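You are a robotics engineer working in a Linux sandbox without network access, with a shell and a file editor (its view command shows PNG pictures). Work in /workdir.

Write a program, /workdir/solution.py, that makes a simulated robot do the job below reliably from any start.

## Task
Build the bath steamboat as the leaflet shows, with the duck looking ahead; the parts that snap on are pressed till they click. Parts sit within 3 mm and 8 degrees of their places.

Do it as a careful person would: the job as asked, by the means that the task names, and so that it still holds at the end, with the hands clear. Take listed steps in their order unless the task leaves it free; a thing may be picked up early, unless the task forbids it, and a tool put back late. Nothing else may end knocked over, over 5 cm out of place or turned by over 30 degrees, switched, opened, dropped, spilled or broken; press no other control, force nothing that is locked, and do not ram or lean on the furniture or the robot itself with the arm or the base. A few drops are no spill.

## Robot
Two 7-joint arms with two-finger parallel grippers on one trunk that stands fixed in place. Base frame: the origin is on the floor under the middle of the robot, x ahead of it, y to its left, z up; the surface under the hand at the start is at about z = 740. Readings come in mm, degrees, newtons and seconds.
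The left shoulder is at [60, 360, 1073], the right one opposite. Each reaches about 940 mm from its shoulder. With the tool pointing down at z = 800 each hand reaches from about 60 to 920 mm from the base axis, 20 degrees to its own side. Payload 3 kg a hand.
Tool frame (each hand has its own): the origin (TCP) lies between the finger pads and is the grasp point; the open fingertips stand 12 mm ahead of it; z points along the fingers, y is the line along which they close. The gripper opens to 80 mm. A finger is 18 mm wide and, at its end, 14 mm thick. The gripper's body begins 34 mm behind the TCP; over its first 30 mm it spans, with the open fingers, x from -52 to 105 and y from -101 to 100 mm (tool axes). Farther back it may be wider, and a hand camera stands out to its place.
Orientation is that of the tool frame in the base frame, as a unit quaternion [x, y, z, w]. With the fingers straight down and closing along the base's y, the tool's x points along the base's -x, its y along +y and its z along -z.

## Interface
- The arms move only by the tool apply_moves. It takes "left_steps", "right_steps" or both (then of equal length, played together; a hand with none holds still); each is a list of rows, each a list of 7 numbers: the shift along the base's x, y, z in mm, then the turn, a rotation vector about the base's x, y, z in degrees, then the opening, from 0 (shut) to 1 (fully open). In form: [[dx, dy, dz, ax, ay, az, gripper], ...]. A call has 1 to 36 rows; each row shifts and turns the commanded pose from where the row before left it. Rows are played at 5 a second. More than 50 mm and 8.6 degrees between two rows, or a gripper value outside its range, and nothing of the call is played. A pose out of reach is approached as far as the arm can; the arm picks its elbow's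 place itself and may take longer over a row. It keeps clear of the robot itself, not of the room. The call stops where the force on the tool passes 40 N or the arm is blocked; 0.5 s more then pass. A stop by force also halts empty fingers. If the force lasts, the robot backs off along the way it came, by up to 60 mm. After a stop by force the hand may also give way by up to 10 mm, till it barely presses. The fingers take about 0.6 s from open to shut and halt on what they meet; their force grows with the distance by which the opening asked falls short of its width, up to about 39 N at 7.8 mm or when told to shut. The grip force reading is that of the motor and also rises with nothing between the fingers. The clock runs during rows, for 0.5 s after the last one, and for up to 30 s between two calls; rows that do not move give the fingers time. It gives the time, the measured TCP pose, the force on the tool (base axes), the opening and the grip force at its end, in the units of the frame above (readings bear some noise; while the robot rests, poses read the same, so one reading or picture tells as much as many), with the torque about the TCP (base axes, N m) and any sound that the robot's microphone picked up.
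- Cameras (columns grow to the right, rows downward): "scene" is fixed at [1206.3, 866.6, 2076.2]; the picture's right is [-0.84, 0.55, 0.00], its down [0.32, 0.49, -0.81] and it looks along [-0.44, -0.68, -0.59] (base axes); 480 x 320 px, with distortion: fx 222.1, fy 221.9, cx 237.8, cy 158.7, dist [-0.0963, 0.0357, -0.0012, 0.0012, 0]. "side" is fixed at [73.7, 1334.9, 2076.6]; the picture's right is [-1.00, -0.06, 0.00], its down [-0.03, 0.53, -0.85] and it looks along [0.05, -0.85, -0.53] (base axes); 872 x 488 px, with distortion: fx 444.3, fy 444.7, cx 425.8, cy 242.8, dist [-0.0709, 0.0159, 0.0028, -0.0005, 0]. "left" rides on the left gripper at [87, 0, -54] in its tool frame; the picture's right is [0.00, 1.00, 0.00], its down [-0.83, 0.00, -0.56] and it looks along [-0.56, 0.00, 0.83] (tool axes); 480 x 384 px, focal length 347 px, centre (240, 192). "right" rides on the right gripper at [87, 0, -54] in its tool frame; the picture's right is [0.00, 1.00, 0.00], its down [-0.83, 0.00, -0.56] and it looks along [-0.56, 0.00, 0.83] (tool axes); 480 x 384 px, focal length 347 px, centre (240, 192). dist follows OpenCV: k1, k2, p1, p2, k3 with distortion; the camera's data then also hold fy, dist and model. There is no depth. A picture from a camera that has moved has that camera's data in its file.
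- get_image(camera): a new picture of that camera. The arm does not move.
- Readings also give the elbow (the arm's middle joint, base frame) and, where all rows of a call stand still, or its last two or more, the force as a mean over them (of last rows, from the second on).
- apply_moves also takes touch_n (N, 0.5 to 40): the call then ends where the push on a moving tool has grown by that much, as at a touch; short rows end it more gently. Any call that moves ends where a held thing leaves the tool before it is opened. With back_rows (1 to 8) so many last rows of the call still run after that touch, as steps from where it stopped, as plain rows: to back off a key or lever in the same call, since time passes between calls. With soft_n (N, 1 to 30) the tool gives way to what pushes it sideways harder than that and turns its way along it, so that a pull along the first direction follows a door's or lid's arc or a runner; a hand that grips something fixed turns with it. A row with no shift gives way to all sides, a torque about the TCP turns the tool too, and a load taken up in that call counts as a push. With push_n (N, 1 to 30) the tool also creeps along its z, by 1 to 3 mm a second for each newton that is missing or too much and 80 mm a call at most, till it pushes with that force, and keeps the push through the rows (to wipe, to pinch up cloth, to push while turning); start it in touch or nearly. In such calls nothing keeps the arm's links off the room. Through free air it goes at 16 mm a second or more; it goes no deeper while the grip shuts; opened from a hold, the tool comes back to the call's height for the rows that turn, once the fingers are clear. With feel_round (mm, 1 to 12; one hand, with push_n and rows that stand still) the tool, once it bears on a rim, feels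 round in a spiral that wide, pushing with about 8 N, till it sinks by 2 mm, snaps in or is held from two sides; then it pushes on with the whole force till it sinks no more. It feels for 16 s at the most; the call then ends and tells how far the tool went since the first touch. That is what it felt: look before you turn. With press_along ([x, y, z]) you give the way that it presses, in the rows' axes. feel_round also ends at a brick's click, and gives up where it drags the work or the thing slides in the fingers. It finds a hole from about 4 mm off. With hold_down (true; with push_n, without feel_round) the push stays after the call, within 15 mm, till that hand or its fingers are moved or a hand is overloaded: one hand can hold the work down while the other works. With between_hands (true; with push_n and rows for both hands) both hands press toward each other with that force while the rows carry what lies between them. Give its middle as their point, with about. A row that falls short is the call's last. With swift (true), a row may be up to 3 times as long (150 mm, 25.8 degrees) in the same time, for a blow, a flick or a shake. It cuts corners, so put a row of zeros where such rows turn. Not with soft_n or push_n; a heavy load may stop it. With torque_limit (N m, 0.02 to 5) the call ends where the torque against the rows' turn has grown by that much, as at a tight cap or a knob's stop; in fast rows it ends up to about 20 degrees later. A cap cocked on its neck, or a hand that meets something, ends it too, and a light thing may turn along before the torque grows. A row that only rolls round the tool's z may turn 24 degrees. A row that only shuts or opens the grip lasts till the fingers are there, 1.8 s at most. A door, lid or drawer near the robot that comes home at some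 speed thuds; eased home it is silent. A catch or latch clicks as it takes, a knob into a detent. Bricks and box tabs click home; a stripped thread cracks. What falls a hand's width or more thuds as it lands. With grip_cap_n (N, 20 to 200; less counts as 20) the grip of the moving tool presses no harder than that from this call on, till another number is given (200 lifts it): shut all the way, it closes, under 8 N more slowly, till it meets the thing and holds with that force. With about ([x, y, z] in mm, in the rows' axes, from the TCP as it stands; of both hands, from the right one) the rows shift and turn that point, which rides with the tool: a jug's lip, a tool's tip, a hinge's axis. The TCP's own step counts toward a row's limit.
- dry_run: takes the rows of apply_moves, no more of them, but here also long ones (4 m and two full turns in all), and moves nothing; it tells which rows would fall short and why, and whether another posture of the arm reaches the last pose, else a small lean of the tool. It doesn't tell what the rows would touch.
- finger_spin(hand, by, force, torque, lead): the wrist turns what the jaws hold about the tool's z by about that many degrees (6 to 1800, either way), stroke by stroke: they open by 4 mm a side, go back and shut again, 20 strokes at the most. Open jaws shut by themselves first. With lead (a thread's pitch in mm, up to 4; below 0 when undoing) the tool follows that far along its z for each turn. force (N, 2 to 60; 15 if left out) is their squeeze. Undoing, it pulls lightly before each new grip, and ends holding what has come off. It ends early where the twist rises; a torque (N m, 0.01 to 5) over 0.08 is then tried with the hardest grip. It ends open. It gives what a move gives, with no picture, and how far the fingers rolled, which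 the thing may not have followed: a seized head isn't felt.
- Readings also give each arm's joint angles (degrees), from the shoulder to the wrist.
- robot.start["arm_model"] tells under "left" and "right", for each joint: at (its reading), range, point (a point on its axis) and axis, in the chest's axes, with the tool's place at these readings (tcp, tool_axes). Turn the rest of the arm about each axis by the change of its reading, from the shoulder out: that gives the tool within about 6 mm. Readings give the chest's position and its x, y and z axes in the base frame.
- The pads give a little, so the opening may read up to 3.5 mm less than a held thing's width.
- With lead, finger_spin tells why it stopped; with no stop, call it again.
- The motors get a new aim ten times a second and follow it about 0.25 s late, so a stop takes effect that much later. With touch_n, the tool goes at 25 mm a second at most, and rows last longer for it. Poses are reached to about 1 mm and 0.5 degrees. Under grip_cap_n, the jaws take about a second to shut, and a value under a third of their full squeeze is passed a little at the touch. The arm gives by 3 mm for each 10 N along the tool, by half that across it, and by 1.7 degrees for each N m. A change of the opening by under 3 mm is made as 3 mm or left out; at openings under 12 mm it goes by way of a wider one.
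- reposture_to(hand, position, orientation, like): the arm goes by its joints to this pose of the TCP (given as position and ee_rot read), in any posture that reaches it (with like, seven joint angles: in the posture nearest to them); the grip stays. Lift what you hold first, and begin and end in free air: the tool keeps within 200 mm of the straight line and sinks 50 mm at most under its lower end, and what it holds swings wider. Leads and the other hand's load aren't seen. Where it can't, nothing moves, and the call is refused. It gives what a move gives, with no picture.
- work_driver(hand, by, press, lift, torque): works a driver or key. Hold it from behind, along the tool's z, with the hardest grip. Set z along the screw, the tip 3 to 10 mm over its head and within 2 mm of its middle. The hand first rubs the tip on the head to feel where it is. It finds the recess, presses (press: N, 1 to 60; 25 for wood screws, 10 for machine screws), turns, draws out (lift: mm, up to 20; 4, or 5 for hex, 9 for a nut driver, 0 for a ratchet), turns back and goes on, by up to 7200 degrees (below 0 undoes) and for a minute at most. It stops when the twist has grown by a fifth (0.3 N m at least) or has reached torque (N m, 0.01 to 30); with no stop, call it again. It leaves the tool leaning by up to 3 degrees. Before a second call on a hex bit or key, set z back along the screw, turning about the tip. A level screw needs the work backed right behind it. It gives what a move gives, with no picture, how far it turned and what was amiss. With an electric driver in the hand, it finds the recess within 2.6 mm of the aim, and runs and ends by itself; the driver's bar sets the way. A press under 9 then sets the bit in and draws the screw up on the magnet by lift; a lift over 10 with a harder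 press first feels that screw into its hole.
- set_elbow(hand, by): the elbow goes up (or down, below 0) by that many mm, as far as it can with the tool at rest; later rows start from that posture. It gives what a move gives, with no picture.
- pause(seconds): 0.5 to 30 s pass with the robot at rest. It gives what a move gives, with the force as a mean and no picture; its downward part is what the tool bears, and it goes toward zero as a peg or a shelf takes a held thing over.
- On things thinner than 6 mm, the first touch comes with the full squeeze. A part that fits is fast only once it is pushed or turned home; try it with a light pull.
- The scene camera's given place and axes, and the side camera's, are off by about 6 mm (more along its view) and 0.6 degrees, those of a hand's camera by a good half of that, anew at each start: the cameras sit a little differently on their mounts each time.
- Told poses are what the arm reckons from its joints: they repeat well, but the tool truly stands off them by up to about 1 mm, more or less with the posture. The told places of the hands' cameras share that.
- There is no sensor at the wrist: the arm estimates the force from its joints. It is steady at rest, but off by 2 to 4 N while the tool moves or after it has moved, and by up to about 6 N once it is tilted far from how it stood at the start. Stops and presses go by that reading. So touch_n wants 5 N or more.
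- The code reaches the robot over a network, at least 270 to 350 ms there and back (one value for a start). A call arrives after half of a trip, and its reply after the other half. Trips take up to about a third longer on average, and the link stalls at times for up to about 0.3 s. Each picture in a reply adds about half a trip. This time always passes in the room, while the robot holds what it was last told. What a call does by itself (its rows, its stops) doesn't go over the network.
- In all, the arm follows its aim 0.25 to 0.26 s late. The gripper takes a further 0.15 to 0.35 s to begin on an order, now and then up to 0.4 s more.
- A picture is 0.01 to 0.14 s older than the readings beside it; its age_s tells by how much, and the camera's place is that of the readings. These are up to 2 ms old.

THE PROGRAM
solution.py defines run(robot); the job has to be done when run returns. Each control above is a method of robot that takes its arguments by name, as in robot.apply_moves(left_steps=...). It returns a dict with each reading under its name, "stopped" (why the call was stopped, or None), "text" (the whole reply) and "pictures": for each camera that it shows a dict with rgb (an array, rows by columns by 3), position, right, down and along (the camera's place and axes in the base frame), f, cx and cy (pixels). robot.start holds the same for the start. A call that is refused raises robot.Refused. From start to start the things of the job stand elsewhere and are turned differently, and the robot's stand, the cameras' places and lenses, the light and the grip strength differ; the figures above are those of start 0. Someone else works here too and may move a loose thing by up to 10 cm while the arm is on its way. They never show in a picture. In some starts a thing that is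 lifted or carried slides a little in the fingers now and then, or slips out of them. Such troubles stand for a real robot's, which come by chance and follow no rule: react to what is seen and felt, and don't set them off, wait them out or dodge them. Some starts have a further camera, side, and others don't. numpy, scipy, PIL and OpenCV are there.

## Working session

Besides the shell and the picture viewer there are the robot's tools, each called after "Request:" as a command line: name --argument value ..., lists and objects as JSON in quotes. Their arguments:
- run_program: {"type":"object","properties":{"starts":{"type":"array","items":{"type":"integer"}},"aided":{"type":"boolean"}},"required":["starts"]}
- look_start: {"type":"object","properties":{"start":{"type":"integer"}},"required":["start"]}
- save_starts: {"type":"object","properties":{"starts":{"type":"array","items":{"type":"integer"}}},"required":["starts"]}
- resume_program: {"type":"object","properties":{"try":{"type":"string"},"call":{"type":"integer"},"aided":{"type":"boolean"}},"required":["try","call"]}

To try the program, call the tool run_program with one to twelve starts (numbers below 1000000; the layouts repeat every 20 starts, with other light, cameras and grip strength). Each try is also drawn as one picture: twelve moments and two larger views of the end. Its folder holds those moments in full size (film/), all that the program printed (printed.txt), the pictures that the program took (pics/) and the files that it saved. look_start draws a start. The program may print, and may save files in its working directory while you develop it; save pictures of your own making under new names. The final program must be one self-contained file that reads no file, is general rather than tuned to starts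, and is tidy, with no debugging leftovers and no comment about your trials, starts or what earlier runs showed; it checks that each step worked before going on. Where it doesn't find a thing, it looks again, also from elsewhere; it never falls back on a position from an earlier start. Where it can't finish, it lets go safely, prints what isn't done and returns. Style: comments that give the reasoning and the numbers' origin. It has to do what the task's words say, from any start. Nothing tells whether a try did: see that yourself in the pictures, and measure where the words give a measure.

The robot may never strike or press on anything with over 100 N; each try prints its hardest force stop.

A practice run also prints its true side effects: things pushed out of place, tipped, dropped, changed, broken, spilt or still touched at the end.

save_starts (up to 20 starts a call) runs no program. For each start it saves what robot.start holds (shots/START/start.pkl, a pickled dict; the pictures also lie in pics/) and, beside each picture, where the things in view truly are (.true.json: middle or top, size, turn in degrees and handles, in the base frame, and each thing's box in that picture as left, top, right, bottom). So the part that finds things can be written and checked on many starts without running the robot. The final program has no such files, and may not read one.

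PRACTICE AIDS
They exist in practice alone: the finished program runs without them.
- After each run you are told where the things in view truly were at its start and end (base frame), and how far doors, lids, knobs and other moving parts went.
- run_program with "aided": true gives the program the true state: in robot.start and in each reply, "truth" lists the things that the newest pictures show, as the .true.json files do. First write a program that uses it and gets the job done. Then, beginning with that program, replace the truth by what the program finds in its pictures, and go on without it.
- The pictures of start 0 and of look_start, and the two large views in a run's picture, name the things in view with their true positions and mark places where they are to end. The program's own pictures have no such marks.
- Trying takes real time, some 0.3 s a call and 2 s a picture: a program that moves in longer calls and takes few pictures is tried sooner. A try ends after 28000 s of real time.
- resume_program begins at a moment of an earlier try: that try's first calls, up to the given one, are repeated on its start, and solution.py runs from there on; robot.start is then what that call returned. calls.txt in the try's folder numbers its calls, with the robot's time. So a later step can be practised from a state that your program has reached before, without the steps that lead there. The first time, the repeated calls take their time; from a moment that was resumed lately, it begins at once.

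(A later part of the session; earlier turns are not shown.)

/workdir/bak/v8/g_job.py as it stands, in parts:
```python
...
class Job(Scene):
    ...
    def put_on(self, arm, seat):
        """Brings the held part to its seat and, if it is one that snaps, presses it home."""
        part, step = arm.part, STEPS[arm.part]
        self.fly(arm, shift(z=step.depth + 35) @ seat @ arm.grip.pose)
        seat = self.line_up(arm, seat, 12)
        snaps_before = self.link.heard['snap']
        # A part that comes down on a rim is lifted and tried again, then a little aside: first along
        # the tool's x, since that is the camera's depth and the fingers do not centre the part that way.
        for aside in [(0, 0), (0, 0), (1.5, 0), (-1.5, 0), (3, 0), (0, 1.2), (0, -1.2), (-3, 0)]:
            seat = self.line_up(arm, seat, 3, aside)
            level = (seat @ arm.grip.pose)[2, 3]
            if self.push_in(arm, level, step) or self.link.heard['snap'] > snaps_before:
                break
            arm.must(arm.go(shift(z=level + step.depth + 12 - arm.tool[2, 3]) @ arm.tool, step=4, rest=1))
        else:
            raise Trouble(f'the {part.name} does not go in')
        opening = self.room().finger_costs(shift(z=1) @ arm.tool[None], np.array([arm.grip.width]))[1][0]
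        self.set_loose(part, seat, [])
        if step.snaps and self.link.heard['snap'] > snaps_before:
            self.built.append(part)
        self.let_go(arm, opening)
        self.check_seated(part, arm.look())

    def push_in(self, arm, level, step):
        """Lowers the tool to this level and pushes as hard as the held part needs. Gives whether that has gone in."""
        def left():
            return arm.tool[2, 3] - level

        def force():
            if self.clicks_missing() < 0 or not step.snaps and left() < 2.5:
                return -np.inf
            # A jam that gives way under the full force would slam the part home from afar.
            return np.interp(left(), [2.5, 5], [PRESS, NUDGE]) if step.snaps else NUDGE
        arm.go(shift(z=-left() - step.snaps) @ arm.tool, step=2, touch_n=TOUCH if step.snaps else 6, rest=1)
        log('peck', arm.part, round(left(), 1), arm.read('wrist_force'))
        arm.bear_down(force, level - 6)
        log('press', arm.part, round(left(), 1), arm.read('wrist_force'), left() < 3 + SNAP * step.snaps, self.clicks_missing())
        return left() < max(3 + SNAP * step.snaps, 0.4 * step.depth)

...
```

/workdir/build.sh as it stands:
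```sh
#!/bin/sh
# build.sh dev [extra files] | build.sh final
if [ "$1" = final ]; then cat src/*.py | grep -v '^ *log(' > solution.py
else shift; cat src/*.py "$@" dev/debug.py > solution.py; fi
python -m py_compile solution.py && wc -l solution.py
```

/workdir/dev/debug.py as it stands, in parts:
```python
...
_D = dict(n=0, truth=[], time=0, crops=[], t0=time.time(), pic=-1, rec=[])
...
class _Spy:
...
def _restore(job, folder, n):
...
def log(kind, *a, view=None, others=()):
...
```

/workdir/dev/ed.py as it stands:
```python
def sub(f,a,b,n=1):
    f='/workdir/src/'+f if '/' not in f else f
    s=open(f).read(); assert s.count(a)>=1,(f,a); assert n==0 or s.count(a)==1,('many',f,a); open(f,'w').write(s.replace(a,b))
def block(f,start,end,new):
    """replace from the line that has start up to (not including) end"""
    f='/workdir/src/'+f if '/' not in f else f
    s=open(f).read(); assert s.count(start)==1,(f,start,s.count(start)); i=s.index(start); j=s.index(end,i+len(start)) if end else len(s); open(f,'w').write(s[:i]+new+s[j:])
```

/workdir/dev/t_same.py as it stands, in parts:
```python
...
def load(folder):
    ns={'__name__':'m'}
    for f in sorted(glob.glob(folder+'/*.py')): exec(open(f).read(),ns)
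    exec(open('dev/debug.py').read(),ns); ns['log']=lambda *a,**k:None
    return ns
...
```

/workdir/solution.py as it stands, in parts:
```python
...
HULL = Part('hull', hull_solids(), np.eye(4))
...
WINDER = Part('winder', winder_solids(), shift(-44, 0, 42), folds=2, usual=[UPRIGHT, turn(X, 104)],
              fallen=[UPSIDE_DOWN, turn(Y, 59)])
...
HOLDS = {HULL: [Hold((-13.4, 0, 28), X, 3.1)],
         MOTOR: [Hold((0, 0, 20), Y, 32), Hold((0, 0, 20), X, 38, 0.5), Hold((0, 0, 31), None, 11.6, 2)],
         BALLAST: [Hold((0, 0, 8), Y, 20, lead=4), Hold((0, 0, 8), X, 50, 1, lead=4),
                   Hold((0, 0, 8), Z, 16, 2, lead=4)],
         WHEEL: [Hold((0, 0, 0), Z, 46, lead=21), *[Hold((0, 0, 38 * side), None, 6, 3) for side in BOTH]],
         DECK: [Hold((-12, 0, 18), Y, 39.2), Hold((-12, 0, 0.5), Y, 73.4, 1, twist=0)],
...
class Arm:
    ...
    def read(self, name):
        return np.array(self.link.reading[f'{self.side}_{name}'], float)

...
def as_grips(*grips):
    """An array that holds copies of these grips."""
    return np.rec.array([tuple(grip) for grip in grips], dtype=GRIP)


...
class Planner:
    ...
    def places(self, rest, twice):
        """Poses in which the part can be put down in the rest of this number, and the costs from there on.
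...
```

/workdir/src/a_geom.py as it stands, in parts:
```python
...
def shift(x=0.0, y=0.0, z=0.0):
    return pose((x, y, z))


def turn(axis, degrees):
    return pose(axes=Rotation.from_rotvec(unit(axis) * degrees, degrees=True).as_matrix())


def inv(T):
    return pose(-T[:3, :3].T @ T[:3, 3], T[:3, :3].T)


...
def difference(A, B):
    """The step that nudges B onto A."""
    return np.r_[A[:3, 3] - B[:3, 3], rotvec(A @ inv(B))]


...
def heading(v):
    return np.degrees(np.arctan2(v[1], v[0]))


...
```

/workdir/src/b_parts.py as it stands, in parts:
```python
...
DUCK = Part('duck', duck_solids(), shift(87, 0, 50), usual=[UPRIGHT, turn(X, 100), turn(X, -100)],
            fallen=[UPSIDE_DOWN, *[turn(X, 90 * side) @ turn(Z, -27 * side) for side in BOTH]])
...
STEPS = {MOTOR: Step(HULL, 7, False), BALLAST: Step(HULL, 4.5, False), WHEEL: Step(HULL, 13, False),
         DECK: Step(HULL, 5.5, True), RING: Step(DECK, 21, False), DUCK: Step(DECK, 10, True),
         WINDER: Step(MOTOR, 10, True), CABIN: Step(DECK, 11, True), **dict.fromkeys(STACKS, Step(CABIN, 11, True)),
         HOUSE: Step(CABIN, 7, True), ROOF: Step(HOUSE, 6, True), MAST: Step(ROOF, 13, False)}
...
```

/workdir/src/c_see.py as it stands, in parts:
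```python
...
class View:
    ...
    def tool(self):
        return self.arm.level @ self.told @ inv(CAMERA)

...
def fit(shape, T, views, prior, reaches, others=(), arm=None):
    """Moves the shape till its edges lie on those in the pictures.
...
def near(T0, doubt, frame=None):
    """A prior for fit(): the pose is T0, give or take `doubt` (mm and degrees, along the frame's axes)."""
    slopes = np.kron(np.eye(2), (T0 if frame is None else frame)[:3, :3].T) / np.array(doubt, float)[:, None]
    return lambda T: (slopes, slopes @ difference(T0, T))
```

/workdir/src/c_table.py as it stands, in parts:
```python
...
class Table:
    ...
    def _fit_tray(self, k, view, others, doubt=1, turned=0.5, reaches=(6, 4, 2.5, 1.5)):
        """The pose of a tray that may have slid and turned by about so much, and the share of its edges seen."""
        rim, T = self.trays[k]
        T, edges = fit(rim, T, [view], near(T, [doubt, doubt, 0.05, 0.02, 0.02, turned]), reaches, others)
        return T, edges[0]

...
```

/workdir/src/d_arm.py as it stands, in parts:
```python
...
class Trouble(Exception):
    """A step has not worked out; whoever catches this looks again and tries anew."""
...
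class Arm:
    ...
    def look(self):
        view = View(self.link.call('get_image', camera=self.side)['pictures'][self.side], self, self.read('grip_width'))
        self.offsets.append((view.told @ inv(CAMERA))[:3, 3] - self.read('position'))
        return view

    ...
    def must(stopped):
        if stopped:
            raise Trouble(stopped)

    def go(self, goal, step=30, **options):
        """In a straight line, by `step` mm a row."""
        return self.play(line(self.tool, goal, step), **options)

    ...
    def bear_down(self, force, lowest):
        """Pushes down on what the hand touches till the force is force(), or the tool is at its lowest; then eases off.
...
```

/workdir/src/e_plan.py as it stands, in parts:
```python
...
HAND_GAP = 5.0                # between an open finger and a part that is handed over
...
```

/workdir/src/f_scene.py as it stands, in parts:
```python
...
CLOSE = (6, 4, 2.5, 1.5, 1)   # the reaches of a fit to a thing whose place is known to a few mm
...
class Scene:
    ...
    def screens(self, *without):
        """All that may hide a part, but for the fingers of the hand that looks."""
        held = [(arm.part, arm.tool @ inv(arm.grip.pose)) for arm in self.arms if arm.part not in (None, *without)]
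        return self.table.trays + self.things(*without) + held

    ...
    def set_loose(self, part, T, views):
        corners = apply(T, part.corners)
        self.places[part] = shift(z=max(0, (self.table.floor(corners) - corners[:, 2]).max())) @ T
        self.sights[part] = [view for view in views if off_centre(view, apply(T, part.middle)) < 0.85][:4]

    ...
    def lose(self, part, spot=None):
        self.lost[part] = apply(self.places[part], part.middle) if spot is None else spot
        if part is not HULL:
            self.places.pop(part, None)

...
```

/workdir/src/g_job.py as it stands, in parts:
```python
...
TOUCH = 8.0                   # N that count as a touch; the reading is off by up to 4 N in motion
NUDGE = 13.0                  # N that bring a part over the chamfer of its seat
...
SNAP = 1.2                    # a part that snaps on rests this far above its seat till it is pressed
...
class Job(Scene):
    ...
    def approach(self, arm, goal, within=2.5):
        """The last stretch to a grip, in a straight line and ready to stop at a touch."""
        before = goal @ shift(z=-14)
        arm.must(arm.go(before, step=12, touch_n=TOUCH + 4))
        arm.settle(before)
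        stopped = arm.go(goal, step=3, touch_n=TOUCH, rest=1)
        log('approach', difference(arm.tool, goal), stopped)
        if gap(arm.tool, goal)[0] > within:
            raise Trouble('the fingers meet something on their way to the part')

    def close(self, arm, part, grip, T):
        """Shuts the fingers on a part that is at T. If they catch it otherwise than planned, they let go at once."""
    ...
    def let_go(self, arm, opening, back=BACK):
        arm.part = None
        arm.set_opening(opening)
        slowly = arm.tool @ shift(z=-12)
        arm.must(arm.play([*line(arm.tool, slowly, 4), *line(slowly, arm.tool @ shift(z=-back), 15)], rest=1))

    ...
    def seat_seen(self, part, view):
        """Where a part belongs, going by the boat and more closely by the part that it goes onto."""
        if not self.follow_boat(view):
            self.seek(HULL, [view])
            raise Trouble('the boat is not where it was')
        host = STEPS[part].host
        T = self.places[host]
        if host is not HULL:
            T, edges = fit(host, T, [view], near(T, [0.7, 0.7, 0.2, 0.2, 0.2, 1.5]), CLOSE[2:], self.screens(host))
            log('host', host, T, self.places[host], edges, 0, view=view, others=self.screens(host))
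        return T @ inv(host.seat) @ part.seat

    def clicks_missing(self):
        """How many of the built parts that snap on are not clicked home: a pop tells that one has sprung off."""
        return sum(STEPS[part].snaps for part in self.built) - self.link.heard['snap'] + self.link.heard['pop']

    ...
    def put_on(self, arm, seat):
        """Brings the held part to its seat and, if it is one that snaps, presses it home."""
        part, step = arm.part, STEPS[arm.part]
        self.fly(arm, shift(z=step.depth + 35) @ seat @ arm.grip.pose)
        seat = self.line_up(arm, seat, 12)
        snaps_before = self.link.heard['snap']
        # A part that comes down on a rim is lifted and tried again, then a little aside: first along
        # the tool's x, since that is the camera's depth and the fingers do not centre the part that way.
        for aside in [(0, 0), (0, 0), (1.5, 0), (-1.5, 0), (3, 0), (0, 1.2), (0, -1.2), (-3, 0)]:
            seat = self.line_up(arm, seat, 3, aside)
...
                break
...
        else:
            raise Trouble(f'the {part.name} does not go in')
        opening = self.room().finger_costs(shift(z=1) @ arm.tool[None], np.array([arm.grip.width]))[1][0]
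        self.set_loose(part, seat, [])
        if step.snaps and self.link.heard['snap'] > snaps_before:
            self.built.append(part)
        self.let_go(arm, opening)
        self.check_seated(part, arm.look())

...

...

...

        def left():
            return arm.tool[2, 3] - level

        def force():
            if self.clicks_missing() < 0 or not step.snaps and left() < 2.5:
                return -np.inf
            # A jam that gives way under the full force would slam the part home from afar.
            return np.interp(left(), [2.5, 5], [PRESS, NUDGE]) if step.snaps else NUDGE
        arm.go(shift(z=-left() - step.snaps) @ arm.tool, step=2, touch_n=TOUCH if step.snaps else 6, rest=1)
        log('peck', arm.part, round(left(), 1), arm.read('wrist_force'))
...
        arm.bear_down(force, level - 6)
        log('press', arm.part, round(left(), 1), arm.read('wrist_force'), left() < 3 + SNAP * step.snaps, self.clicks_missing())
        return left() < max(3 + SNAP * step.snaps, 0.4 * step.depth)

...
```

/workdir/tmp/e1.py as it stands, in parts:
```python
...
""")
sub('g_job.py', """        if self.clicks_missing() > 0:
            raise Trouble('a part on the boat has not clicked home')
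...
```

```bash
cd /workdir
for p in winder duck; do grep -h "plan $p . home" runs/02[4-9]_*/log.txt runs/03*/log.txt | awk '{print $8}' | sort | uniq -c; done; grep -h -E "peck duck|press duck" runs/02[6-9]_*/log.txt runs/031*/log.txt | awk '{printf "%s:%s ", $3, $5}'
cat > tmp/e3.py <<'EOF'
import sys; sys.path.insert(0,'dev')
from ed import *
sub('g_job.py', """            level = (seat @ arm.grip.pose)[2, 3]
            if self.push_in(arm, level, step) or self.link.heard['snap'] > snaps_before:
                break
            arm.must(arm.go(shift(z=level + step.depth + 12 - arm.tool[2, 3]) @ arm.tool, step=4, rest=1))
""", """            if self.push_in(arm, seat) or self.link.heard['snap'] > snaps_before:
                break
            lift = (seat @ arm.grip.pose)[2, 3] + step.depth + 12 - arm.tool[2, 3]
            arm.must(arm.go(shift(z=lift) @ arm.tool, step=4, rest=1))
""")
sub('g_job.py', '''    def push_in(self, arm, level, step):
        """Lowers the tool to this level and pushes as hard as the held part needs. Gives whether that has gone in."""
        def left():
''', '''    def face_ahead(self, arm, seat):
        """Lets go of the duck on its post, sees which way it looks, takes it again and turns it to look ahead.

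        Its round body can turn between the pads unseen, and once it has clicked it turns no more."""
        T, grip = shift(z=SNAP) @ seat, arm.grip
        grip.start = grip.pose
        self.set_loose(DUCK, T, [])
        self.let_go(arm, grip.width + 3 * HAND_GAP)
        view, others = arm.look(), self.screens(DUCK)
        seen, edges = max((fit(DUCK, T @ turn(Z, yaw), [view], near(T, [2, 2, 2, 2, 2, 15]), CLOSE, others)
                           for yaw in (0, -15, 15)), key=lambda found: found[1][0])
        log('facing', DUCK, seen, T, edges, 0, view=view, others=others)
        self.lose(DUCK)
        if edges[0] < 0.45:
            raise Trouble('the duck is not seen on its post')
        yaw = heading((inv(T) @ seen)[:3, 0])
        turned = T @ turn(Z, yaw * (abs(yaw) > 3))           # the view itself is good to about 2 degrees
        self.approach(arm, turned @ grip.pose)
        self.close(arm, DUCK, grip, turned)
        arm.must(arm.go(T @ arm.grip.pose, rest=1))

    def push_in(self, arm, seat):
        """Lowers the held part to its seat and pushes as hard as it needs. Gives whether it has gone in."""
        step, level = STEPS[arm.part], (seat @ arm.grip.pose)[2, 3]

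        def left():
''')
sub('g_job.py', """        arm.bear_down(force, level - 6)
        log('press'""", """        if arm.part is DUCK:
            arm.bear_down(lambda: NUDGE, level + step.depth / 2)
            if left() < step.depth / 2 and not self.clicks_missing():
                self.face_ahead(arm, seat)
        arm.bear_down(force, level - 6)
        log('press'""")
EOF
python tmp/e3.py; grep -n '.\{121,\}' src/*.py | grep -v ': *log('; sed -n '/^def heading/,/^$/p' src/a_geom.py; awk '$1>=346 && $1<=357' runs/031_start23/log.txt | cut -c1-120 | grep -v -E "boat|host"
```

```text
      4 w34
     36 w5
     32 w27
      1 w33
peck:9.6 press:9.5 peck:7.5 press:-0.6 peck:1.7 press:-0.1 peck:1.3 press:0.2 peck:1.4 press:0.2 peck:1.8 press:0.5 peck:9.0 press:1.6 peck:4.6 press:1.6 peck:1.6 press:0.5 peck:1.5 press:0.3 peck:1.5 press:0.2 peck:1.4 press:-0.0 peck:1.7 press:0.3 peck:1.1 press:-0.3 peck:1.6 press:0.3 peck:1.2 press:-0.0 peck:7.5 press:0.3 peck:2.5 press:1.0 peck:3.3 press:1.1 peck:1.7 press:-0.3 peck:2.4 press:0.5 peck:6.8 press:-0.6 def heading(v):
    return np.degrees(np.arctan2(v[1], v[0]))

348  806s held duck l [-1.   0.4 -0.3  0.6  0.9  1.2] e [63] m0 | err [-1.5 -0.4  0.7] yaw 0 tilt 40/40
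348  806s plan duck l home c0.1 w27 tilt40 tw0 at [ 657. -246.  849.] real 926s
350  812s held duck l [-0.2 -0.9 -0.  -0.1  0.2  0. ] e [48] m0 | err [-0.5 -1.4  0.4] yaw 14 tilt 1/6
350  812s held duck l [-1.1 -0.9  0.6  0.3  3.   0.5] e [53] m0 | err [-0.6 -2.3 -0.1] yaw 14 tilt 3/6
353  816s held duck l [-0.3 -0.9 -0.  -0.1  0.2  0. ] e [48] m0 | err [-0.7 -1.   0.2] yaw 15 tilt 0/5
353  816s held duck l [-1.4 -0.9  0.8  0.6  3.3  0.6] e [55] m0 | err [-0.6 -2.2 -0.5] yaw 14 tilt 3/5
356  823s peck duck 3.3 [ 1.2 -1.3  0.9]
```

```bash
cd /workdir && cat > tmp/e4.py <<'EOF'
import sys; sys.path.insert(0,'dev')
from ed import *
block('g_job.py', "    def face_ahead(self, arm, seat):", "    def push_in(", '''    def face_ahead(self, arm, seat):
        """Lets go of the part on its post, sees which way it looks, takes it again and turns it true."""
        part, grip, T = arm.part, arm.grip, shift(z=SNAP) @ seat
        grip.start = grip.pose
        self.lose(part, T[:3, 3])
        self.let_go(arm, grip.width + 3 * HAND_GAP)
        view, others = arm.look(), self.screens(part)
        seen, edges = max((fit(part, T @ turn(Z, yaw), [view], near(T, [2, 2, 2, 2, 2, 15]), CLOSE, others)
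                           for yaw in (0, -15, 15)), key=lambda found: found[1][0])
        log('facing', part, seen, T, edges, 0, view=view, others=others)
        if edges[0] < 0.45:
            raise Trouble(f'the {part.name} is not seen on its post')
        yaw = heading((inv(T) @ seen)[:3, 0])
        turned = T @ turn(Z, yaw * (abs(yaw) > 3))           # the view itself is good to about 2 degrees
        self.approach(arm, turned @ grip.pose)
        self.close(arm, part, grip, turned)
        arm.must(arm.go(T @ arm.grip.pose, rest=1))

''')
sub('g_job.py', """        if arm.part is DUCK:
""", """        # Unless held by flat faces, a part may have turned between the pads; once it has clicked, it turns no more.
        if arm.part is DUCK or arm.part is WINDER and arm.grip.width > HOLDS[WINDER][0].width:
""")
EOF
python tmp/e4.py; grep -n '.\{121,\}' src/*.py | grep -v ': *log('
cat > dev/res.py <<'EOF'


# ---- development only: go on from a saved state ----
def run(robot):
    robot = _Spy(robot)
    job = Job(robot)
    _restore(job, '/workdir/runs/031_start23', 320)
    job.link.heard['snap'] = 1
    rec = [r for r in pickle.load(open('/workdir/runs/031_start23/crops.pkl', 'rb'))[1] if r['n'] == 350 and r['kind'] == 'held'][0]
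    arm = job.arms[0]; arm.opening = 0; arm.part = DUCK; job.places.pop(DUCK, None); job.lay[DUCK] = np.eye(4)
    g = inv(rec['T0']) @ rec['tool']
    arm.grip = as_grips((g, 27.2, g, 27.2, 0, 0))[0]
    try:
        job.put_on(arm, job.places[HULL] @ DUCK.seat)
    finally: pickle.dump((_D['crops'], _D['rec']), open('crops.pkl', 'wb'))
    print(open('log.txt').read())
EOF
cat src/*.py dev/debug.py dev/res.py > solution.py; python -m py_compile solution.py
```

```text
(no output)
```

Request:
resume_program --try "031_start23" --call 350 --aided true

```text
start 23: the program ran to its end; ended at 861 s after 30 calls; force stops 0; side effects: none; picture: runs/033_start23/film.png
truly, at the start (base frame, mm): boat hull middle [769.0, -2.0, 760.0], turned -98.0 degrees; ballast bar middle [698.0, 405.0, 752.0], turned -144.0 degrees; clockwork motor middle [710.0, 285.0, 767.0], turned -90.0 degrees; paddle wheel middle [780.0, 374.0, 770.0], turned -90.0 degrees; flag mast middle [863.0, -330.0, 746.0], turned -87.0 degrees; life ring middle [783.0, -450.0, 745.0], turned -62.0 degrees; wing winder middle [720.0, 236.0, 750.0], turned -167.0 degrees; boat deck middle [637.0, 302.0, 759.0], turned -90.0 degrees; boat cabin middle [806.0, 224.0, 764.0], turned -21.0 degrees; smokestack middle [829.0, -210.0, 753.0], turned 179.0 degrees; smokestack middle [837.0, -282.0, 753.0], turned 2.0 degrees; wheelhouse middle [773.0, -215.0, 758.0], turned 34.0 degrees; wheelhouse roof middle [562.0, -297.0, 754.0], turned 24.0 degrees; duck captain middle [700.0, -368.0, 756.0], turned 104.0 degrees; boat fittings tray middle [715.0, 305.0, 746.0], turned -90.0 degrees; boat tray middle [715.0, -285.0, 749.0], turned -90.0 degrees
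truly, at the end (base frame, mm): boat hull middle [623.0, 19.0, 760.0], turned -90.0 degrees; ballast bar middle [622.0, -10.0, 754.0], turned -89.0 degrees; clockwork motor middle [622.0, 63.0, 769.0], turned -90.0 degrees; paddle wheel middle [624.0, 126.0, 770.0], turned 90.0 degrees; flag mast middle [863.0, -330.0, 746.0], turned -88.0 degrees; life ring middle [622.0, -68.0, 784.0], turned -90.0 degrees; wing winder middle [720.0, 236.0, 750.0], turned -167.0 degrees; boat deck middle [623.0, -33.0, 785.0], turned -90.0 degrees; boat cabin middle [806.0, 224.0, 764.0], turned -21.0 degrees; smokestack middle [829.0, -210.0, 753.0], turned 179.0 degrees; smokestack middle [837.0, -282.0, 753.0], turned 2.0 degrees; wheelhouse middle [773.0, -215.0, 758.0], turned 34.0 degrees; wheelhouse roof middle [562.0, -297.0, 754.0], turned 23.0 degrees; duck captain middle [623.0, -70.0, 811.0], turned -92.0 degrees; boat tray middle [715.0, -285.0, 749.0], turned -90.0 degrees; steamboat leaflet middle [981.0, -11.0, 873.0], turned -85.0 degrees
  2  815s held duck l [-0.2 -0.9  0.  -0.   0.2  0. ] e [49] m0 | err [-1.1 -0.8 -0.5] yaw 15 tilt 0/5
  2  815s held duck l [-1.3 -0.9  0.7  0.6  5.1  0.8] e [53] m0 | err [-1.1 -2.  -1.2] yaw 14 tilt 5/5
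  2  815s boat boat l [-0.8 -1.2 -1.3 -0.2 -0.2 -0.5] e [66] m0 | err [ 0.3 -1.1 -1.2] yaw -1 tilt 0/0
  2  815s host deck l [ 0.1  0.4 -0.1  0.1 -0.   0.4] e [69] m0 | err [-0.4 -0.5 -1.6] yaw -0 tilt 0/0
  7  822s held duck l [-0.3 -0.8 -0.  -0.   0.2  0.1] e [45] m0 | err [-0.5 -1.   0.5] yaw 14 tilt 0/5
  7  822s held duck l [  3.1  -1.1   0.6  -0.6 -17.7  -0.4] e [54] m0 | err [-0.8  2.4 -0.2] yaw 14 tilt 18/5
  7  822s boat boat l [ 0.1 -0.1 -1.3 -0.4 -0.2  0. ] e [65] m0 | err [ 0.5 -1.3 -1.2] yaw -1 tilt 1/0
  7  822s host deck l [ 0.1  0.4 -0.1  0.2 -0.   0.3] e [69] m0 | err [-0.2 -0.7 -1.4] yaw -0 tilt 0/0
  9  828s peck duck 3.4 [-0.6 -0.9  4.4]
 12  832s facing duck l [ -1.5  -2.4  -1.9   0.3   0.  -11.3] e [64] m0 | err [-0.1 -2.5 -3.1] yaw 1 tilt 0/0
 17  841s approach [-0.5  0.8  0.2 -0.   0.   0. ] 
 18  843s close 25.1 27.2
 26  854s    heard snap
 27  856s press duck -0.4 [ 2.8 -2.   4. ] True -1
 30  860s boat boat l [-0.8 -0.4 -0.8  0.1 -0.1  0.6] e [65] m0 | err [-0.2 -0.8 -0.9] yaw -0 tilt 0/0
 30  860s seated duck l [ 0.2 -1.4 -1.2 -0.5 -0.3 -1. ] e [62] m0 | err [-0.2 -2.8 -3. ] yaw 1 tilt 1/0
```

```bash
cd /workdir; mkdir -p bak/v9 && cp src/*.py bak/v9/; ./build.sh final; grep -n -E "log\(|traceback|truth|debug|pickle|open\(" solution.py; grep -n '.\{121,\}' solution.py; sed -n 1,60p solution.py; cat > tmp/unused.py <<'EOF'
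import ast,re,collections
s=open('solution.py').read(); t=ast.parse(s)
names=collections.Counter()
for n in ast.walk(t):
    if isinstance(n,ast.Name) and isinstance(n.ctx,ast.Load): names[n.id]+=1
    if isinstance(n,ast.Attribute) and isinstance(n.ctx,ast.Load): names[n.attr]+=1
for n in ast.walk(t):
    if isinstance(n,(ast.FunctionDef,ast.ClassDef)) and not names[n.name] and not n.name.startswith('__'): print('unused def',n.name)
    if isinstance(n,ast.Attribute) and isinstance(n.ctx,ast.Store) and not names[n.attr]: print('unused attr',n.attr)
    if isinstance(n,(ast.Import,ast.ImportFrom)):
        for a in n.names:
            if not names[(a.asname or a.name)]: print('unused import',a.name)
for n in t.body:
    if isinstance(n,ast.Assign):
        for x in ast.walk(n):
            if isinstance(x,ast.Name) and isinstance(x.ctx,ast.Store) and not names[x.id]: print('unused global',x.id)
for f in ast.walk(t):
    if isinstance(f,ast.FunctionDef):
        ld={x.id for x in ast.walk(f) if isinstance(x,ast.Name) and isinstance(x.ctx,ast.Load)}
        st={x.id for x in ast.walk(f) if isinstance(x,ast.Name) and isinstance(x.ctx,ast.Store)}|{a.arg for a in f.args.args}
        u=st-ld-{'_','self'}
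        if u: print('unused local',f.name,u)
import builtins
defined={x.id for x in ast.walk(t) if isinstance(x,ast.Name) and isinstance(x.ctx,ast.Store)}|{n.name for n in ast.walk(t) if isinstance(n,(ast.FunctionDef,ast.ClassDef))}|{a.arg for a in ast.walk(t) if isinstance(a,ast.arg)}|set(dir(builtins))|{(a.asname or a.name) for n in ast.walk(t) if isinstance(n,(ast.Import,ast.ImportFrom)) for a in n.names}|{n.name for n in ast.walk(t) if isinstance(n,ast.ExceptHandler)}
print('undefined',{x.id for x in ast.walk(t) if isinstance(x,ast.Name)}-defined)
EOF
python tmp/unused.py
```

```text
2425 solution.py
733:            self.maps[1 + PALETTE.index(colour)] = np.where(self.open, np.log(odds), -0.1).astype('f')
"""Builds the bath steamboat from the parts on the two trays, in the order of the leaflet.

Seeing. Each part is modelled as a few convex solids. The hand cameras survey the table; colours tell where a
part may be, and its model's edges are then fitted to those in the pictures, which gives its pose to about 1 mm.
The same fit sets each camera true on its mount, and follows the parts on the table, in the fingers and on the boat.

Planning. Grips are ranked by the room round the fingers and by the arms' reach. A part that lies so that no one grip
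serves to take it and to put it on is handed from arm to arm, or laid down and taken anew. One that can't be taken
where it lies is first stroked into the open.

Building. The hull is brought into easy reach of both arms. Each part is lined up over its seat by sight, lowered
by touch and, if it snaps on, pressed till it clicks. After any mishap the hands are freed, whatever is missing
is looked for, and the step is tried again.

Units are mm, degrees and newtons; poses are in the robot's base frame unless said otherwise.
"""
import collections
import functools
import itertools

import cv2
import numpy as np
from scipy.spatial import ConvexHull
from scipy.spatial.transform import Rotation

# ======================================================================================
# Poses (4 x 4 matrices, mm and degrees) and shapes made of convex solids
# ======================================================================================

X, Y, Z = np.eye(3)


def unit(v):
    v = np.asarray(v, float)
    return v / np.maximum(np.linalg.norm(v, axis=-1, keepdims=True), 1e-12)


def pose(place=(0, 0, 0), axes=None):
    T = np.eye(4)
    T[:3, 3] = place
    if axes is not None:
        T[:3, :3] = axes
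    return T


def shift(x=0.0, y=0.0, z=0.0):
    return pose((x, y, z))


def turn(axis, degrees):
    return pose(axes=Rotation.from_rotvec(unit(axis) * degrees, degrees=True).as_matrix())


def inv(T):
    return pose(-T[:3, :3].T @ T[:3, 3], T[:3, :3].T)


def apply(T, points):
    return np.asarray(points, float) @ T[:3, :3].T + T[:3, 3]

unused local follow_trays {'T'}
unused local approach {'stopped'}
unused local seat_seen {'edges'}
undefined set()
```

```bash
cd /workdir && cat src/c_table.py
```

```text
# ======================================================================================
# The table and what stands on it
# ======================================================================================

class Grid:
    """A map of the arms' reach on the table; its rows run along x, its columns along y."""
    LOW, HIGH = np.array([340, -820]), np.array([1160, 820])

    def __init__(self, cell):
        self.cell, self.size = cell, tuple((self.HIGH - self.LOW) // cell)

    def index(self, points):
        at = np.clip(np.rint((np.asarray(points)[..., :2] - self.LOW) / self.cell), 0, np.subtract(self.size, 1))
        return at[..., 0].astype(int), at[..., 1].astype(int)

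    def points(self, z):
        xy = np.moveaxis(np.indices(self.size), 0, -1) * self.cell + self.LOW
        return np.dstack([xy, np.full(self.size, z)])

    def polygon(self, points):
        """The cells inside the convex hull of these points."""
        outline = cv2.convexHull(np.int32(16 * (points[:, 1::-1] - self.LOW[::-1]) / self.cell))
        return cv2.fillConvexPoly(np.zeros(self.size, np.uint8), outline, 1, shift=4) > 0

    def disc(self, radius):
        return cv2.getStructuringElement(cv2.MORPH_ELLIPSE, (2 * round(radius / self.cell) + 1,) * 2)

    def grown(self, mask, by):
        return (cv2.dilate if by > 0 else cv2.erode)(np.uint8(mask), self.disc(abs(by))) > 0

    def distance_to(self, mask):
        return self.cell * cv2.distanceTransform(np.uint8(~mask), cv2.DIST_L2, 5)

    def taken_from(self, other):
        """A map from the other grid, in this one."""
        return cv2.resize(other.astype('f'), self.size[::-1], interpolation=cv2.INTER_NEAREST)


COARSE, FINE = Grid(4), Grid(1)


class Table:
    """What stays put: the table top, the two trays, and tall things at the back such as the leaflet."""
    strayed = 0.0                 # how far the trays have been shoved in all

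    def __init__(self, views, hull):
        wood, seen, *floors = self._plan_views(views, ['wood', None, *TRAYS])
        self.trays = [self._find_tray(views, rim, colour, wood) for rim, colour in zip(TRAYS.values(), floors)]
        outlines = [apply(T, rim.corners) for rim, T in self.trays]
        trays = COARSE.polygon(outlines[0]) | COARSE.polygon(outlines[1])
        places = COARSE.points(TABLE)
        _, patches, sizes, _ = cv2.connectedComponentsWithStats(np.uint8(COARSE.grown((wood > 0.5) | trays, -8)))
        top = places[patches == 1 + sizes[1:, cv2.CC_STAT_AREA].argmax()]
        self.top = COARSE.polygon(np.vstack([top, top + 300 * X]))
        # Whatever is big, not wood and runs on out of sight is taken to rise like the leaflet: at 70 degrees.
        strange = self.top & (cv2.medianBlur(np.uint8(wood > 0.5), 9) == 0) & (seen > 0.5)
        strange &= ~COARSE.grown(trays | COARSE.polygon(apply(hull, HULL.corners)), 12)
        strange = COARSE.grown(COARSE.grown(strange, -12), 12)
        _, patches = cv2.connectedComponents(np.uint8(strange))
        beyond = COARSE.grown((seen < 0.5) & (places[..., 0] > np.vstack(outlines)[:, 0].max()), 8)
        self.tall = np.maximum.accumulate(strange & np.isin(patches, patches[beyond]))
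        rise = np.cumsum(self.tall, 0) * COARSE.cell * np.tan(np.radians(70))
        rise = cv2.dilate(np.minimum(rise, 280).astype('f'), np.ones((1, 9)))
        before = ~np.maximum.accumulate(COARSE.grown(self.top, 20)) & self.top.any(0)       # the air at the near edge
        self.bare, self.rise = FINE.taken_from(TABLE - 200 * before), FINE.taken_from(rise)
        self._map_trays()
        # How far each place is from the edge of what was seen of the table.
        self.inland = COARSE.distance_to(~self.top | self.tall | (cv2.medianBlur(np.uint8(seen > 0.5), 5) == 0))

    def _map_trays(self):
        self.ground = self.bare.copy()
        for rim, T in self.trays:
            self.ground[FINE.polygon(apply(T, rim.corners))] = TABLE + TRAY_FLOOR
        self.heights = self.ground + self.rise
        for rim, T in self.trays:
            raise_heights(self.heights, rim, T)

    def _fit_tray(self, k, view, others, doubt=1, turned=0.5, reaches=(6, 4, 2.5, 1.5)):
        """The pose of a tray that may have slid and turned by about so much, and the share of its edges seen."""
        rim, T = self.trays[k]
        T, edges = fit(rim, T, [view], near(T, [doubt, doubt, 0.05, 0.02, 0.02, turned]), reaches, others)
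        return T, edges[0]

    def follow_trays(self, view, others):
        """The trays are light, so a touch may have shifted one by a few mm."""
        for k, (rim, T) in enumerate(self.trays):
            found, edges = self._fit_tray(k, view, others)
            log('tray', k, difference(found, T), edges * 100)
            if edges > 0.3:
                self.trays[k] = rim, found
        self._map_trays()

    def recover_tray(self, view, others, spot):
        """A part that is pushed or dragged at this spot may have taken a tray along by some cm."""
        for k, (rim, T) in enumerate(self.trays):
            if (abs(apply(inv(T), spot)) < rim.corners.max(0) + 40)[:2].all():
                stays = self._fit_tray(k, view, others)[1]
                found, edges = self._fit_tray(k, view, others, 15, 8, (40, 30, 20, 12, 6, 4, 2.5, 1.5))
                if edges > max(stays + 0.18, 0.42):
                    log('SHOVED', k, difference(found, T), stays * 100, edges * 100)
                    self.trays[k], self.strayed = (rim, found), self.strayed + gap(found, T)[0]
                    self._map_trays()

    @staticmethod
    def _plan_views(views, colours):
        """Maps of these colours (None: of what is seen at all), each place from the view most nearly above it."""
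        places = COARSE.points(TABLE + TRAY_FLOOR)
        maps, nearest = np.zeros((len(colours), *COARSE.size), 'f'), np.full(COARSE.size, np.inf)
        for view in views:
            pixels = view.project(places)
            distance = np.linalg.norm(places - view.camera[:3, 3], axis=2)
            better = view.shows(pixels) & (sample(view.paint(view.screens), pixels) == 0) & (distance < nearest)
            nearest[better] = distance[better]
            for plan, colour in zip(maps, colours):
                plan[better] = sample(cv2.blur(view.match[colour], (3, 3)), pixels)[better] if colour else 1
        return maps

    @staticmethod
    def _find_tray(views, rim, colour, wood):
        """The tray is where its colour lies inside its outline, and wood outside."""
        guesses, across = [], np.moveaxis(np.indices((121, 121)) - 60, 0, -1) * COARSE.cell
        for yaw in range(-45, 45, 2):
            out = (abs(across @ turn(Z, yaw)[:2, :2]) - rim.corners.max(0)[:2]).max(2)
            score = (cv2.filter2D(colour, -1, np.float32(abs(out + 12) < 12), borderType=cv2.BORDER_CONSTANT)
                     + cv2.filter2D(wood, -1, np.float32(abs(out - 12) < 12), borderType=cv2.BORDER_CONSTANT))
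            guesses.append((score.max(), yaw, COARSE.points(TABLE).reshape(-1, 3)[score.argmax()]))
        _, yaw, place = max(guesses, key=lambda guess: guess[0])
        T = shift(*place) @ turn(Z, yaw)
        views = sorted(views, key=lambda view: off_centre(view, place))[:3]
        return rim, fit(rim, T, views, near(T, [20, 20, 0.05, 0.02, 0.02, 5]), (10, 6, 3, 2))[0]

    def floor(self, points):
        """The height of the table, or of a tray's floor, under these points."""
        on_tray = [(abs(apply(inv(T), points)[:, :2]) < rim.corners.max(0)[:2] - 6).all(1) for rim, T in self.trays]
        return TABLE + TRAY_FLOOR * np.any(on_tray, axis=0)

    def holds(self, point):
        """Whether a part can lie here."""
        return self.top[COARSE.index(point)] and not self.tall[COARSE.index(point)]


def raise_heights(heights, shape, T):
    """Enters the upper side of a shape into a map of heights."""
    planes = shape.planes @ inv(T)
    for solid, faces in zip(shape.solids, np.split(planes, shape.plane_start[1:])):
        corners = apply(T, solid)
        (i0, i1), (j0, j1) = FINE.index([corners.min(0) - 1, corners.max(0) + 1])
        xy = np.moveaxis(np.mgrid[i0:i1 + 1, j0:j1 + 1], 0, -1) + FINE.LOW
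        roofs = faces[faces[:, 2] > 0.05]
        top = np.minimum((-(xy @ roofs[:, :2].T + roofs[:, 3]) / roofs[:, 2]).min(2), corners[:, 2].max())
        sides = ConvexHull(corners[:, :2]).equations
        inside = (xy @ sides[:, :2].T + sides[:, 2]).max(2) < 0.3
        patch = heights[i0:i1 + 1, j0:j1 + 1]
        patch[inside] = np.maximum(patch, np.maximum(top, corners[:, 2].min()))[inside]
```

```bash
cd /workdir && cat > tmp/e5.py <<'EOF'
import sys; sys.path.insert(0,'dev')
from ed import *
sub('c_table.py', """        for k, (rim, T) in enumerate(self.trays):
            found, edges = self._fit_tray(k, view, others)
            log('tray', k, difference(found, T), edges * 100)
""", """        for k, (rim, _) in enumerate(self.trays):
            found, edges = self._fit_tray(k, view, others)
            log('tray', k, difference(found, _), edges * 100)
""")
sub('g_job.py', """        stopped = arm.go(goal, step=3, touch_n=TOUCH, rest=1)
        log('approach', difference(arm.tool, goal), stopped)
""", """        arm.go(goal, step=3, touch_n=TOUCH, rest=1)
        log('approach', difference(arm.tool, goal))
""")
sub('g_job.py', """            T, edges = fit(host, T, [view], near(T, [0.7, 0.7, 0.2, 0.2, 0.2, 1.5]), CLOSE[2:], self.screens(host))
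            log('host', host, T, self.places[host], edges, 0,""", """            T, _ = fit(host, T, [view], near(T, [0.7, 0.7, 0.2, 0.2, 0.2, 1.5]), CLOSE[2:], self.screens(host))
            log('host', host, T, self.places[host], _, 0,""")
sub('a_geom.py', "by touch and, if it snaps on, pressed till it clicks. After any mishap the hands are freed, whatever is missing\nis looked for, and the step is tried again.", "by touch and, if it snaps on, pressed till it clicks; the duck's heading is checked before that. After any mishap\nthe hands are freed, whatever is missing is looked for, and the step is tried again.")
EOF
python tmp/e5.py; ./build.sh final; python tmp/unused.py; grep -n '.\{121,\}' solution.py; cp solution.py bak/final1.py; cp src/*.py bak/v9/
```

```text
2425 solution.py
undefined set()
```

Request:
run_program --starts '[101,112,123,134,147]'

```text
start 101: the program ran to its end; ended at 1325 s after 616 calls; force stops 0; side effects: none; picture: runs/034_start101/film.png
truly, at the start (base frame, mm): boat hull middle [689.0, -70.0, 760.0], turned -4.0 degrees; ballast bar middle [706.0, 377.0, 752.0], turned -92.0 degrees; clockwork motor middle [754.0, 265.0, 767.0], turned -35.0 degrees; paddle wheel middle [776.0, 379.0, 770.0], turned -92.0 degrees; flag mast middle [855.0, -391.0, 751.0], turned 12.0 degrees; life ring middle [606.0, -254.0, 749.0], turned -139.0 degrees; wing winder middle [606.0, 157.0, 746.0], turned 81.0 degrees; boat deck middle [626.0, 331.0, 759.0], turned -103.0 degrees; boat cabin middle [877.0, 311.0, 760.0], turned 94.0 degrees; smokestack middle [830.0, -210.0, 753.0], turned 103.0 degrees; smokestack middle [864.0, -288.0, 749.0], turned 90.0 degrees; wheelhouse middle [747.0, -254.0, 758.0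], turned 65.0 degrees; wheelhouse roof middle [759.0, -365.0, 756.0], turned 169.0 degrees; duck captain middle [728.0, -440.0, 752.0], turned -173.0 degrees; boat fittings tray middle [710.0, 312.0, 746.0], turned -92.0 degrees; boat tray middle [715.0, -285.0, 749.0], turned -90.0 degrees
truly, at the end (base frame, mm): boat hull middle [666.0, 21.0, 760.0], turned -133.0 degrees; ballast bar middle [646.0, -1.0, 754.0], turned -133.0 degrees; clockwork motor middle [695.0, 53.0, 769.0], turned 47.0 degrees; paddle wheel middle [736.0, 99.0, 770.0], turned 47.0 degrees; flag mast middle [644.0, -3.0, 877.0], turned -133.0 degrees; life ring middle [606.0, -44.0, 784.0], turned 47.0 degrees; wing winder middle [695.0, 53.0, 796.0], turned -132.0 degrees; boat deck middle [630.0, -18.0, 785.0], turned -132.0 degrees; boat cabin middle [649.0, 3.0, 800.0], turned -132.0 degrees; smokestack middle [672.0, 10.0, 831.0], turned -169.0 degrees; smokestack middle [655.0, 27.0, 831.0], turned 160.0 degrees; wheelhouse middle [637.0, -10.0, 823.0], turned 48.0 degrees; wheelhouse roof middle [637.0, -10.0, 843.0], turned -131.0 degrees; duck captain middle [605.0, -45.0, 811.0], turned -132.0 degrees
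truly, parts that move: brown carton left bottom flap turns from 90 (shut) to 0 (open) degrees: 0 at the start, 0 to 0 on the way, 0 at the end; brown carton front bottom flap turns from 90 (shut) to 0 (open) degrees: 0 at the start, 0 to 0 on the way, 0 at the end; brown carton back bottom flap turns from 90 (shut) to 0 (open) degrees: 0 at the start, 0 to 0 on the way, 0 at the end
The boat is built.

start 112: the program ran to its end; ended at 1190 s after 562 calls; force stops 0; side effects: none; picture: runs/034_start112/film.png
truly, at the start (base frame, mm): boat hull middle [734.0, 28.0, 760.0], turned 32.0 degrees; ballast bar middle [714.0, 420.0, 752.0], turned -90.0 degrees; clockwork motor middle [714.0, 335.0, 767.0], turned -90.0 degrees; paddle wheel middle [784.0, 424.0, 770.0], turned -90.0 degrees; flag mast middle [912.0, -309.0, 745.0], turned 177.0 degrees; life ring middle [642.0, -198.0, 749.0], turned -136.0 degrees; wing winder middle [714.0, 270.0, 758.0], turned -90.0 degrees; boat deck middle [641.0, 352.0, 759.0], turned -90.0 degrees; boat cabin middle [792.0, 268.0, 764.0], turned -106.0 degrees; smokestack middle [818.0, -150.0, 753.0], turned 1.0 degrees; smokestack middle [815.0, -224.0, 753.0], turned 167.0 degrees; wheelhouse middle [703.0, -167.0, 758.0], turned -91.0 degrees; wheelhouse roof middle [668.0, -271.0, 756.0], turned 43.0 degrees; duck captain middle [640.0, -384.0, 753.0], turned -141.0 degrees; boat fittings tray middle [719.0, 355.0, 746.0], turned -90.0 degrees; boat tray middle [702.0, -237.0, 749.0], turned -91.0 degrees
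truly, at the end (base frame, mm): boat hull middle [621.0, 59.0, 760.0], turned -90.0 degrees; ballast bar middle [621.0, 29.0, 754.0], turned 90.0 degrees; clockwork motor middle [621.0, 102.0, 769.0], turned 90.0 degrees; paddle wheel middle [620.0, 165.0, 770.0], turned 90.0 degrees; flag mast middle [621.0, 26.0, 877.0], turned -89.0 degrees; life ring middle [622.0, -28.0, 784.0], turned -180.0 degrees; wing winder middle [621.0, 102.0, 796.0], turned -90.0 degrees; boat deck middle [622.0, 7.0, 785.0], turned -90.0 degrees; boat cabin middle [621.0, 35.0, 800.0], turned -89.0 degrees; smokestack middle [633.0, 56.0, 831.0], turned -23.0 degrees; smokestack middle [609.0, 55.0, 831.0], turned -27.0 degrees; wheelhouse middle [622.0, 17.0, 823.0], turned -89.0 degrees; wheelhouse roof middle [622.0, 17.0, 843.0], turned 90.0 degrees; duck captain middle [622.0, -31.0, 811.0], turned -90.0 degrees; boat fittings tray middle [719.0, 355.0, 746.0], turned -90.0 degrees
The boat is built.

start 123: the program ran to its end; ended at 1291 s after 604 calls; force stops 0; side effects: none; picture: runs/034_start123/film.png
truly, at the start (base frame, mm): boat hull middle [769.0, -2.0, 760.0], turned -98.0 degrees; ballast bar middle [698.0, 405.0, 752.0], turned -144.0 degrees; clockwork motor middle [710.0, 285.0, 767.0], turned -90.0 degrees; paddle wheel middle [780.0, 374.0, 770.0], turned -90.0 degrees; flag mast middle [863.0, -330.0, 746.0], turned -87.0 degrees; life ring middle [783.0, -450.0, 745.0], turned -62.0 degrees; wing winder middle [720.0, 236.0, 750.0], turned -167.0 degrees; boat deck middle [637.0, 302.0, 759.0], turned -90.0 degrees; boat cabin middle [806.0, 224.0, 764.0], turned -21.0 degrees; smokestack middle [829.0, -210.0, 753.0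], turned 179.0 degrees; smokestack middle [837.0, -282.0, 753.0], turned 2.0 degrees; wheelhouse middle [773.0, -215.0, 758.0], turned 34.0 degrees; wheelhouse roof middle [562.0, -298.0, 754.0], turned 24.0 degrees; duck captain middle [700.0, -369.0, 756.0], turned 104.0 degrees; boat fittings tray middle [715.0, 305.0, 746.0], turned -90.0 degrees; boat tray middle [715.0, -285.0, 749.0], turned -90.0 degrees
truly, at the end (base frame, mm): boat hull middle [624.0, 16.0, 760.0], turned -92.0 degrees; ballast bar middle [623.0, -14.0, 754.0], turned 89.0 degrees; clockwork motor middle [626.0, 59.0, 769.0], turned -92.0 degrees; paddle wheel middle [627.0, 122.0, 770.0], turned 88.0 degrees; flag mast middle [623.0, -17.0, 877.0], turned -90.0 degrees; life ring middle [622.0, -71.0, 784.0], turned -92.0 degrees; wing winder middle [626.0, 59.0, 796.0], turned -92.0 degrees; boat deck middle [623.0, -36.0, 785.0], turned -92.0 degrees; boat cabin middle [624.0, -8.0, 800.0], turned -92.0 degrees; smokestack middle [636.0, 12.0, 831.0], turned -26.0 degrees; smokestack middle [612.0, 13.0, 831.0], turned 162.0 degrees; wheelhouse middle [623.0, -26.0, 823.0], turned 88.0 degrees; wheelhouse roof middle [623.0, -26.0, 843.0], turned -92.0 degrees; duck captain middle [621.0, -74.0, 811.0], turned -96.0 degrees
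truly, parts that move: brown carton left bottom flap turns from 90 (shut) to 0 (open) degrees: 0 at the start, 0 to 0 on the way, 0 at the end
The boat is built.

start 134: the program ran to its end; ended at 1215 s after 581 calls; force stops 0; side effects: none; picture: runs/034_start134/film.png
truly, at the start (base frame, mm): boat hull middle [686.0, -36.0, 760.0], turned 150.0 degrees; ballast bar middle [542.0, 248.0, 748.0], turned -138.0 degrees; clockwork motor middle [710.0, 235.0, 767.0], turned -90.0 degrees; paddle wheel middle [780.0, 324.0, 770.0], turned -90.0 degrees; flag mast middle [832.0, -432.0, 753.0], turned 170.0 degrees; life ring middle [669.0, -285.0, 749.0], turned -138.0 degrees; wing winder middle [613.0, 149.0, 750.0], turned 42.0 degrees; boat deck middle [637.0, 252.0, 759.0], turned -90.0 degrees; boat cabin middle [790.0, 200.0, 764.0], turned -90.0 degrees; smokestack middle [866.0, -313.0, 749.0], turned 84.0 degrees; smokestack middle [825.0, -244.0, 753.0], turned -12.0 degrees; wheelhouse middle [773.0, -425.0, 758.0], turned -152.0 degrees; wheelhouse roof middle [742.0, -343.0, 756.0], turned -138.0 degrees; duck captain middle [606.0, -387.0, 756.0], turned 113.0 degrees; boat tray middle [715.0, -335.0, 749.0], turned -90.0 degrees; boat fittings tray middle [715.0, 255.0, 746.0], turned -90.0 degrees
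truly, at the end (base frame, mm): boat hull middle [624.0, -44.0, 760.0], turned -90.0 degrees; ballast bar middle [624.0, -73.0, 754.0], turned 90.0 degrees; clockwork motor middle [623.0, 0.0, 769.0], turned -90.0 degrees; paddle wheel middle [623.0, 63.0, 770.0], turned 90.0 degrees; flag mast middle [623.0, -74.0, 877.0], turned -87.0 degrees; life ring middle [624.0, -131.0, 784.0], turned -180.0 degrees; wing winder middle [623.0, 0.0, 796.0], turned 90.0 degrees; boat deck middle [624.0, -96.0, 785.0], turned -90.0 degrees; boat cabin middle [624.0, -68.0, 800.0], turned -90.0 degrees; smokestack middle [636.0, -47.0, 831.0], turned 23.0 degrees; smokestack middle [612.0, -47.0, 831.0], turned -21.0 degrees; wheelhouse middle [624.0, -86.0, 823.0], turned -90.0 degrees; wheelhouse roof middle [624.0, -86.0, 843.0], turned -89.0 degrees; duck captain middle [624.0, -133.0, 811.0], turned -92.0 degrees
The boat is built.

start 147: the program ran to its end; ended at 1234 s after 588 calls; force stops 0; side effects: none; picture: runs/034_start147/film.png
truly, at the start (base frame, mm): boat hull middle [704.0, 136.0, 760.0], turned 29.0 degrees; ballast bar middle [551.0, 402.0, 748.0], turned 20.0 degrees; clockwork motor middle [708.0, 380.0, 767.0], turned -93.0 degrees; paddle wheel middle [782.0, 466.0, 770.0], turned -93.0 degrees; flag mast middle [918.0, -186.0, 745.0], turned 27.0 degrees; life ring middle [609.0, -124.0, 749.0], turned -161.0 degrees; wing winder middle [750.0, 286.0, 750.0], turned 1.0 degrees; boat deck middle [636.0, 400.0, 759.0], turned -93.0 degrees; boat cabin middle [783.0, 356.0, 764.0], turned -178.0 degrees; smokestack middle [786.0, -183.0, 753.0], turned 42.0 degrees; smokestack middle [829.0, -201.0, 753.0], turned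 167.0 degrees; wheelhouse middle [702.0, -127.0, 758.0], turned -52.0 degrees; wheelhouse roof middle [596.0, -199.0, 756.0], turned -176.0 degrees; duck captain middle [709.0, -274.0, 756.0], turned 96.0 degrees; boat fittings tray middle [714.0, 400.0, 746.0], turned -93.0 degrees
truly, at the end (base frame, mm): boat hull middle [622.0, 102.0, 760.0], turned -90.0 degrees; ballast bar middle [622.0, 72.0, 754.0], turned -90.0 degrees; clockwork motor middle [621.0, 146.0, 769.0], turned 90.0 degrees; paddle wheel middle [621.0, 208.0, 770.0], turned 90.0 degrees; flag mast middle [622.0, 70.0, 877.0], turned -90.0 degrees; life ring middle [622.0, 14.0, 784.0], turned 90.0 degrees; wing winder middle [621.0, 146.0, 796.0], turned -90.0 degrees; boat deck middle [622.0, 50.0, 785.0], turned -90.0 degrees; boat cabin middle [622.0, 78.0, 800.0], turned -90.0 degrees; smokestack middle [634.0, 99.0, 831.0], turned -22.0 degrees; smokestack middle [610.0, 99.0, 831.0], turned -22.0 degrees; wheelhouse middle [622.0, 60.0, 823.0], turned 90.0 degrees; wheelhouse roof middle [622.0, 60.0, 843.0], turned 89.0 degrees; duck captain middle [622.0, 12.0, 811.0], turned -92.0 degrees; boat fittings tray middle [714.0, 400.0, 746.0], turned -93.0 degrees
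Mishap: the wheelhouse has slipped out of the fingers.
The boat is built.
```

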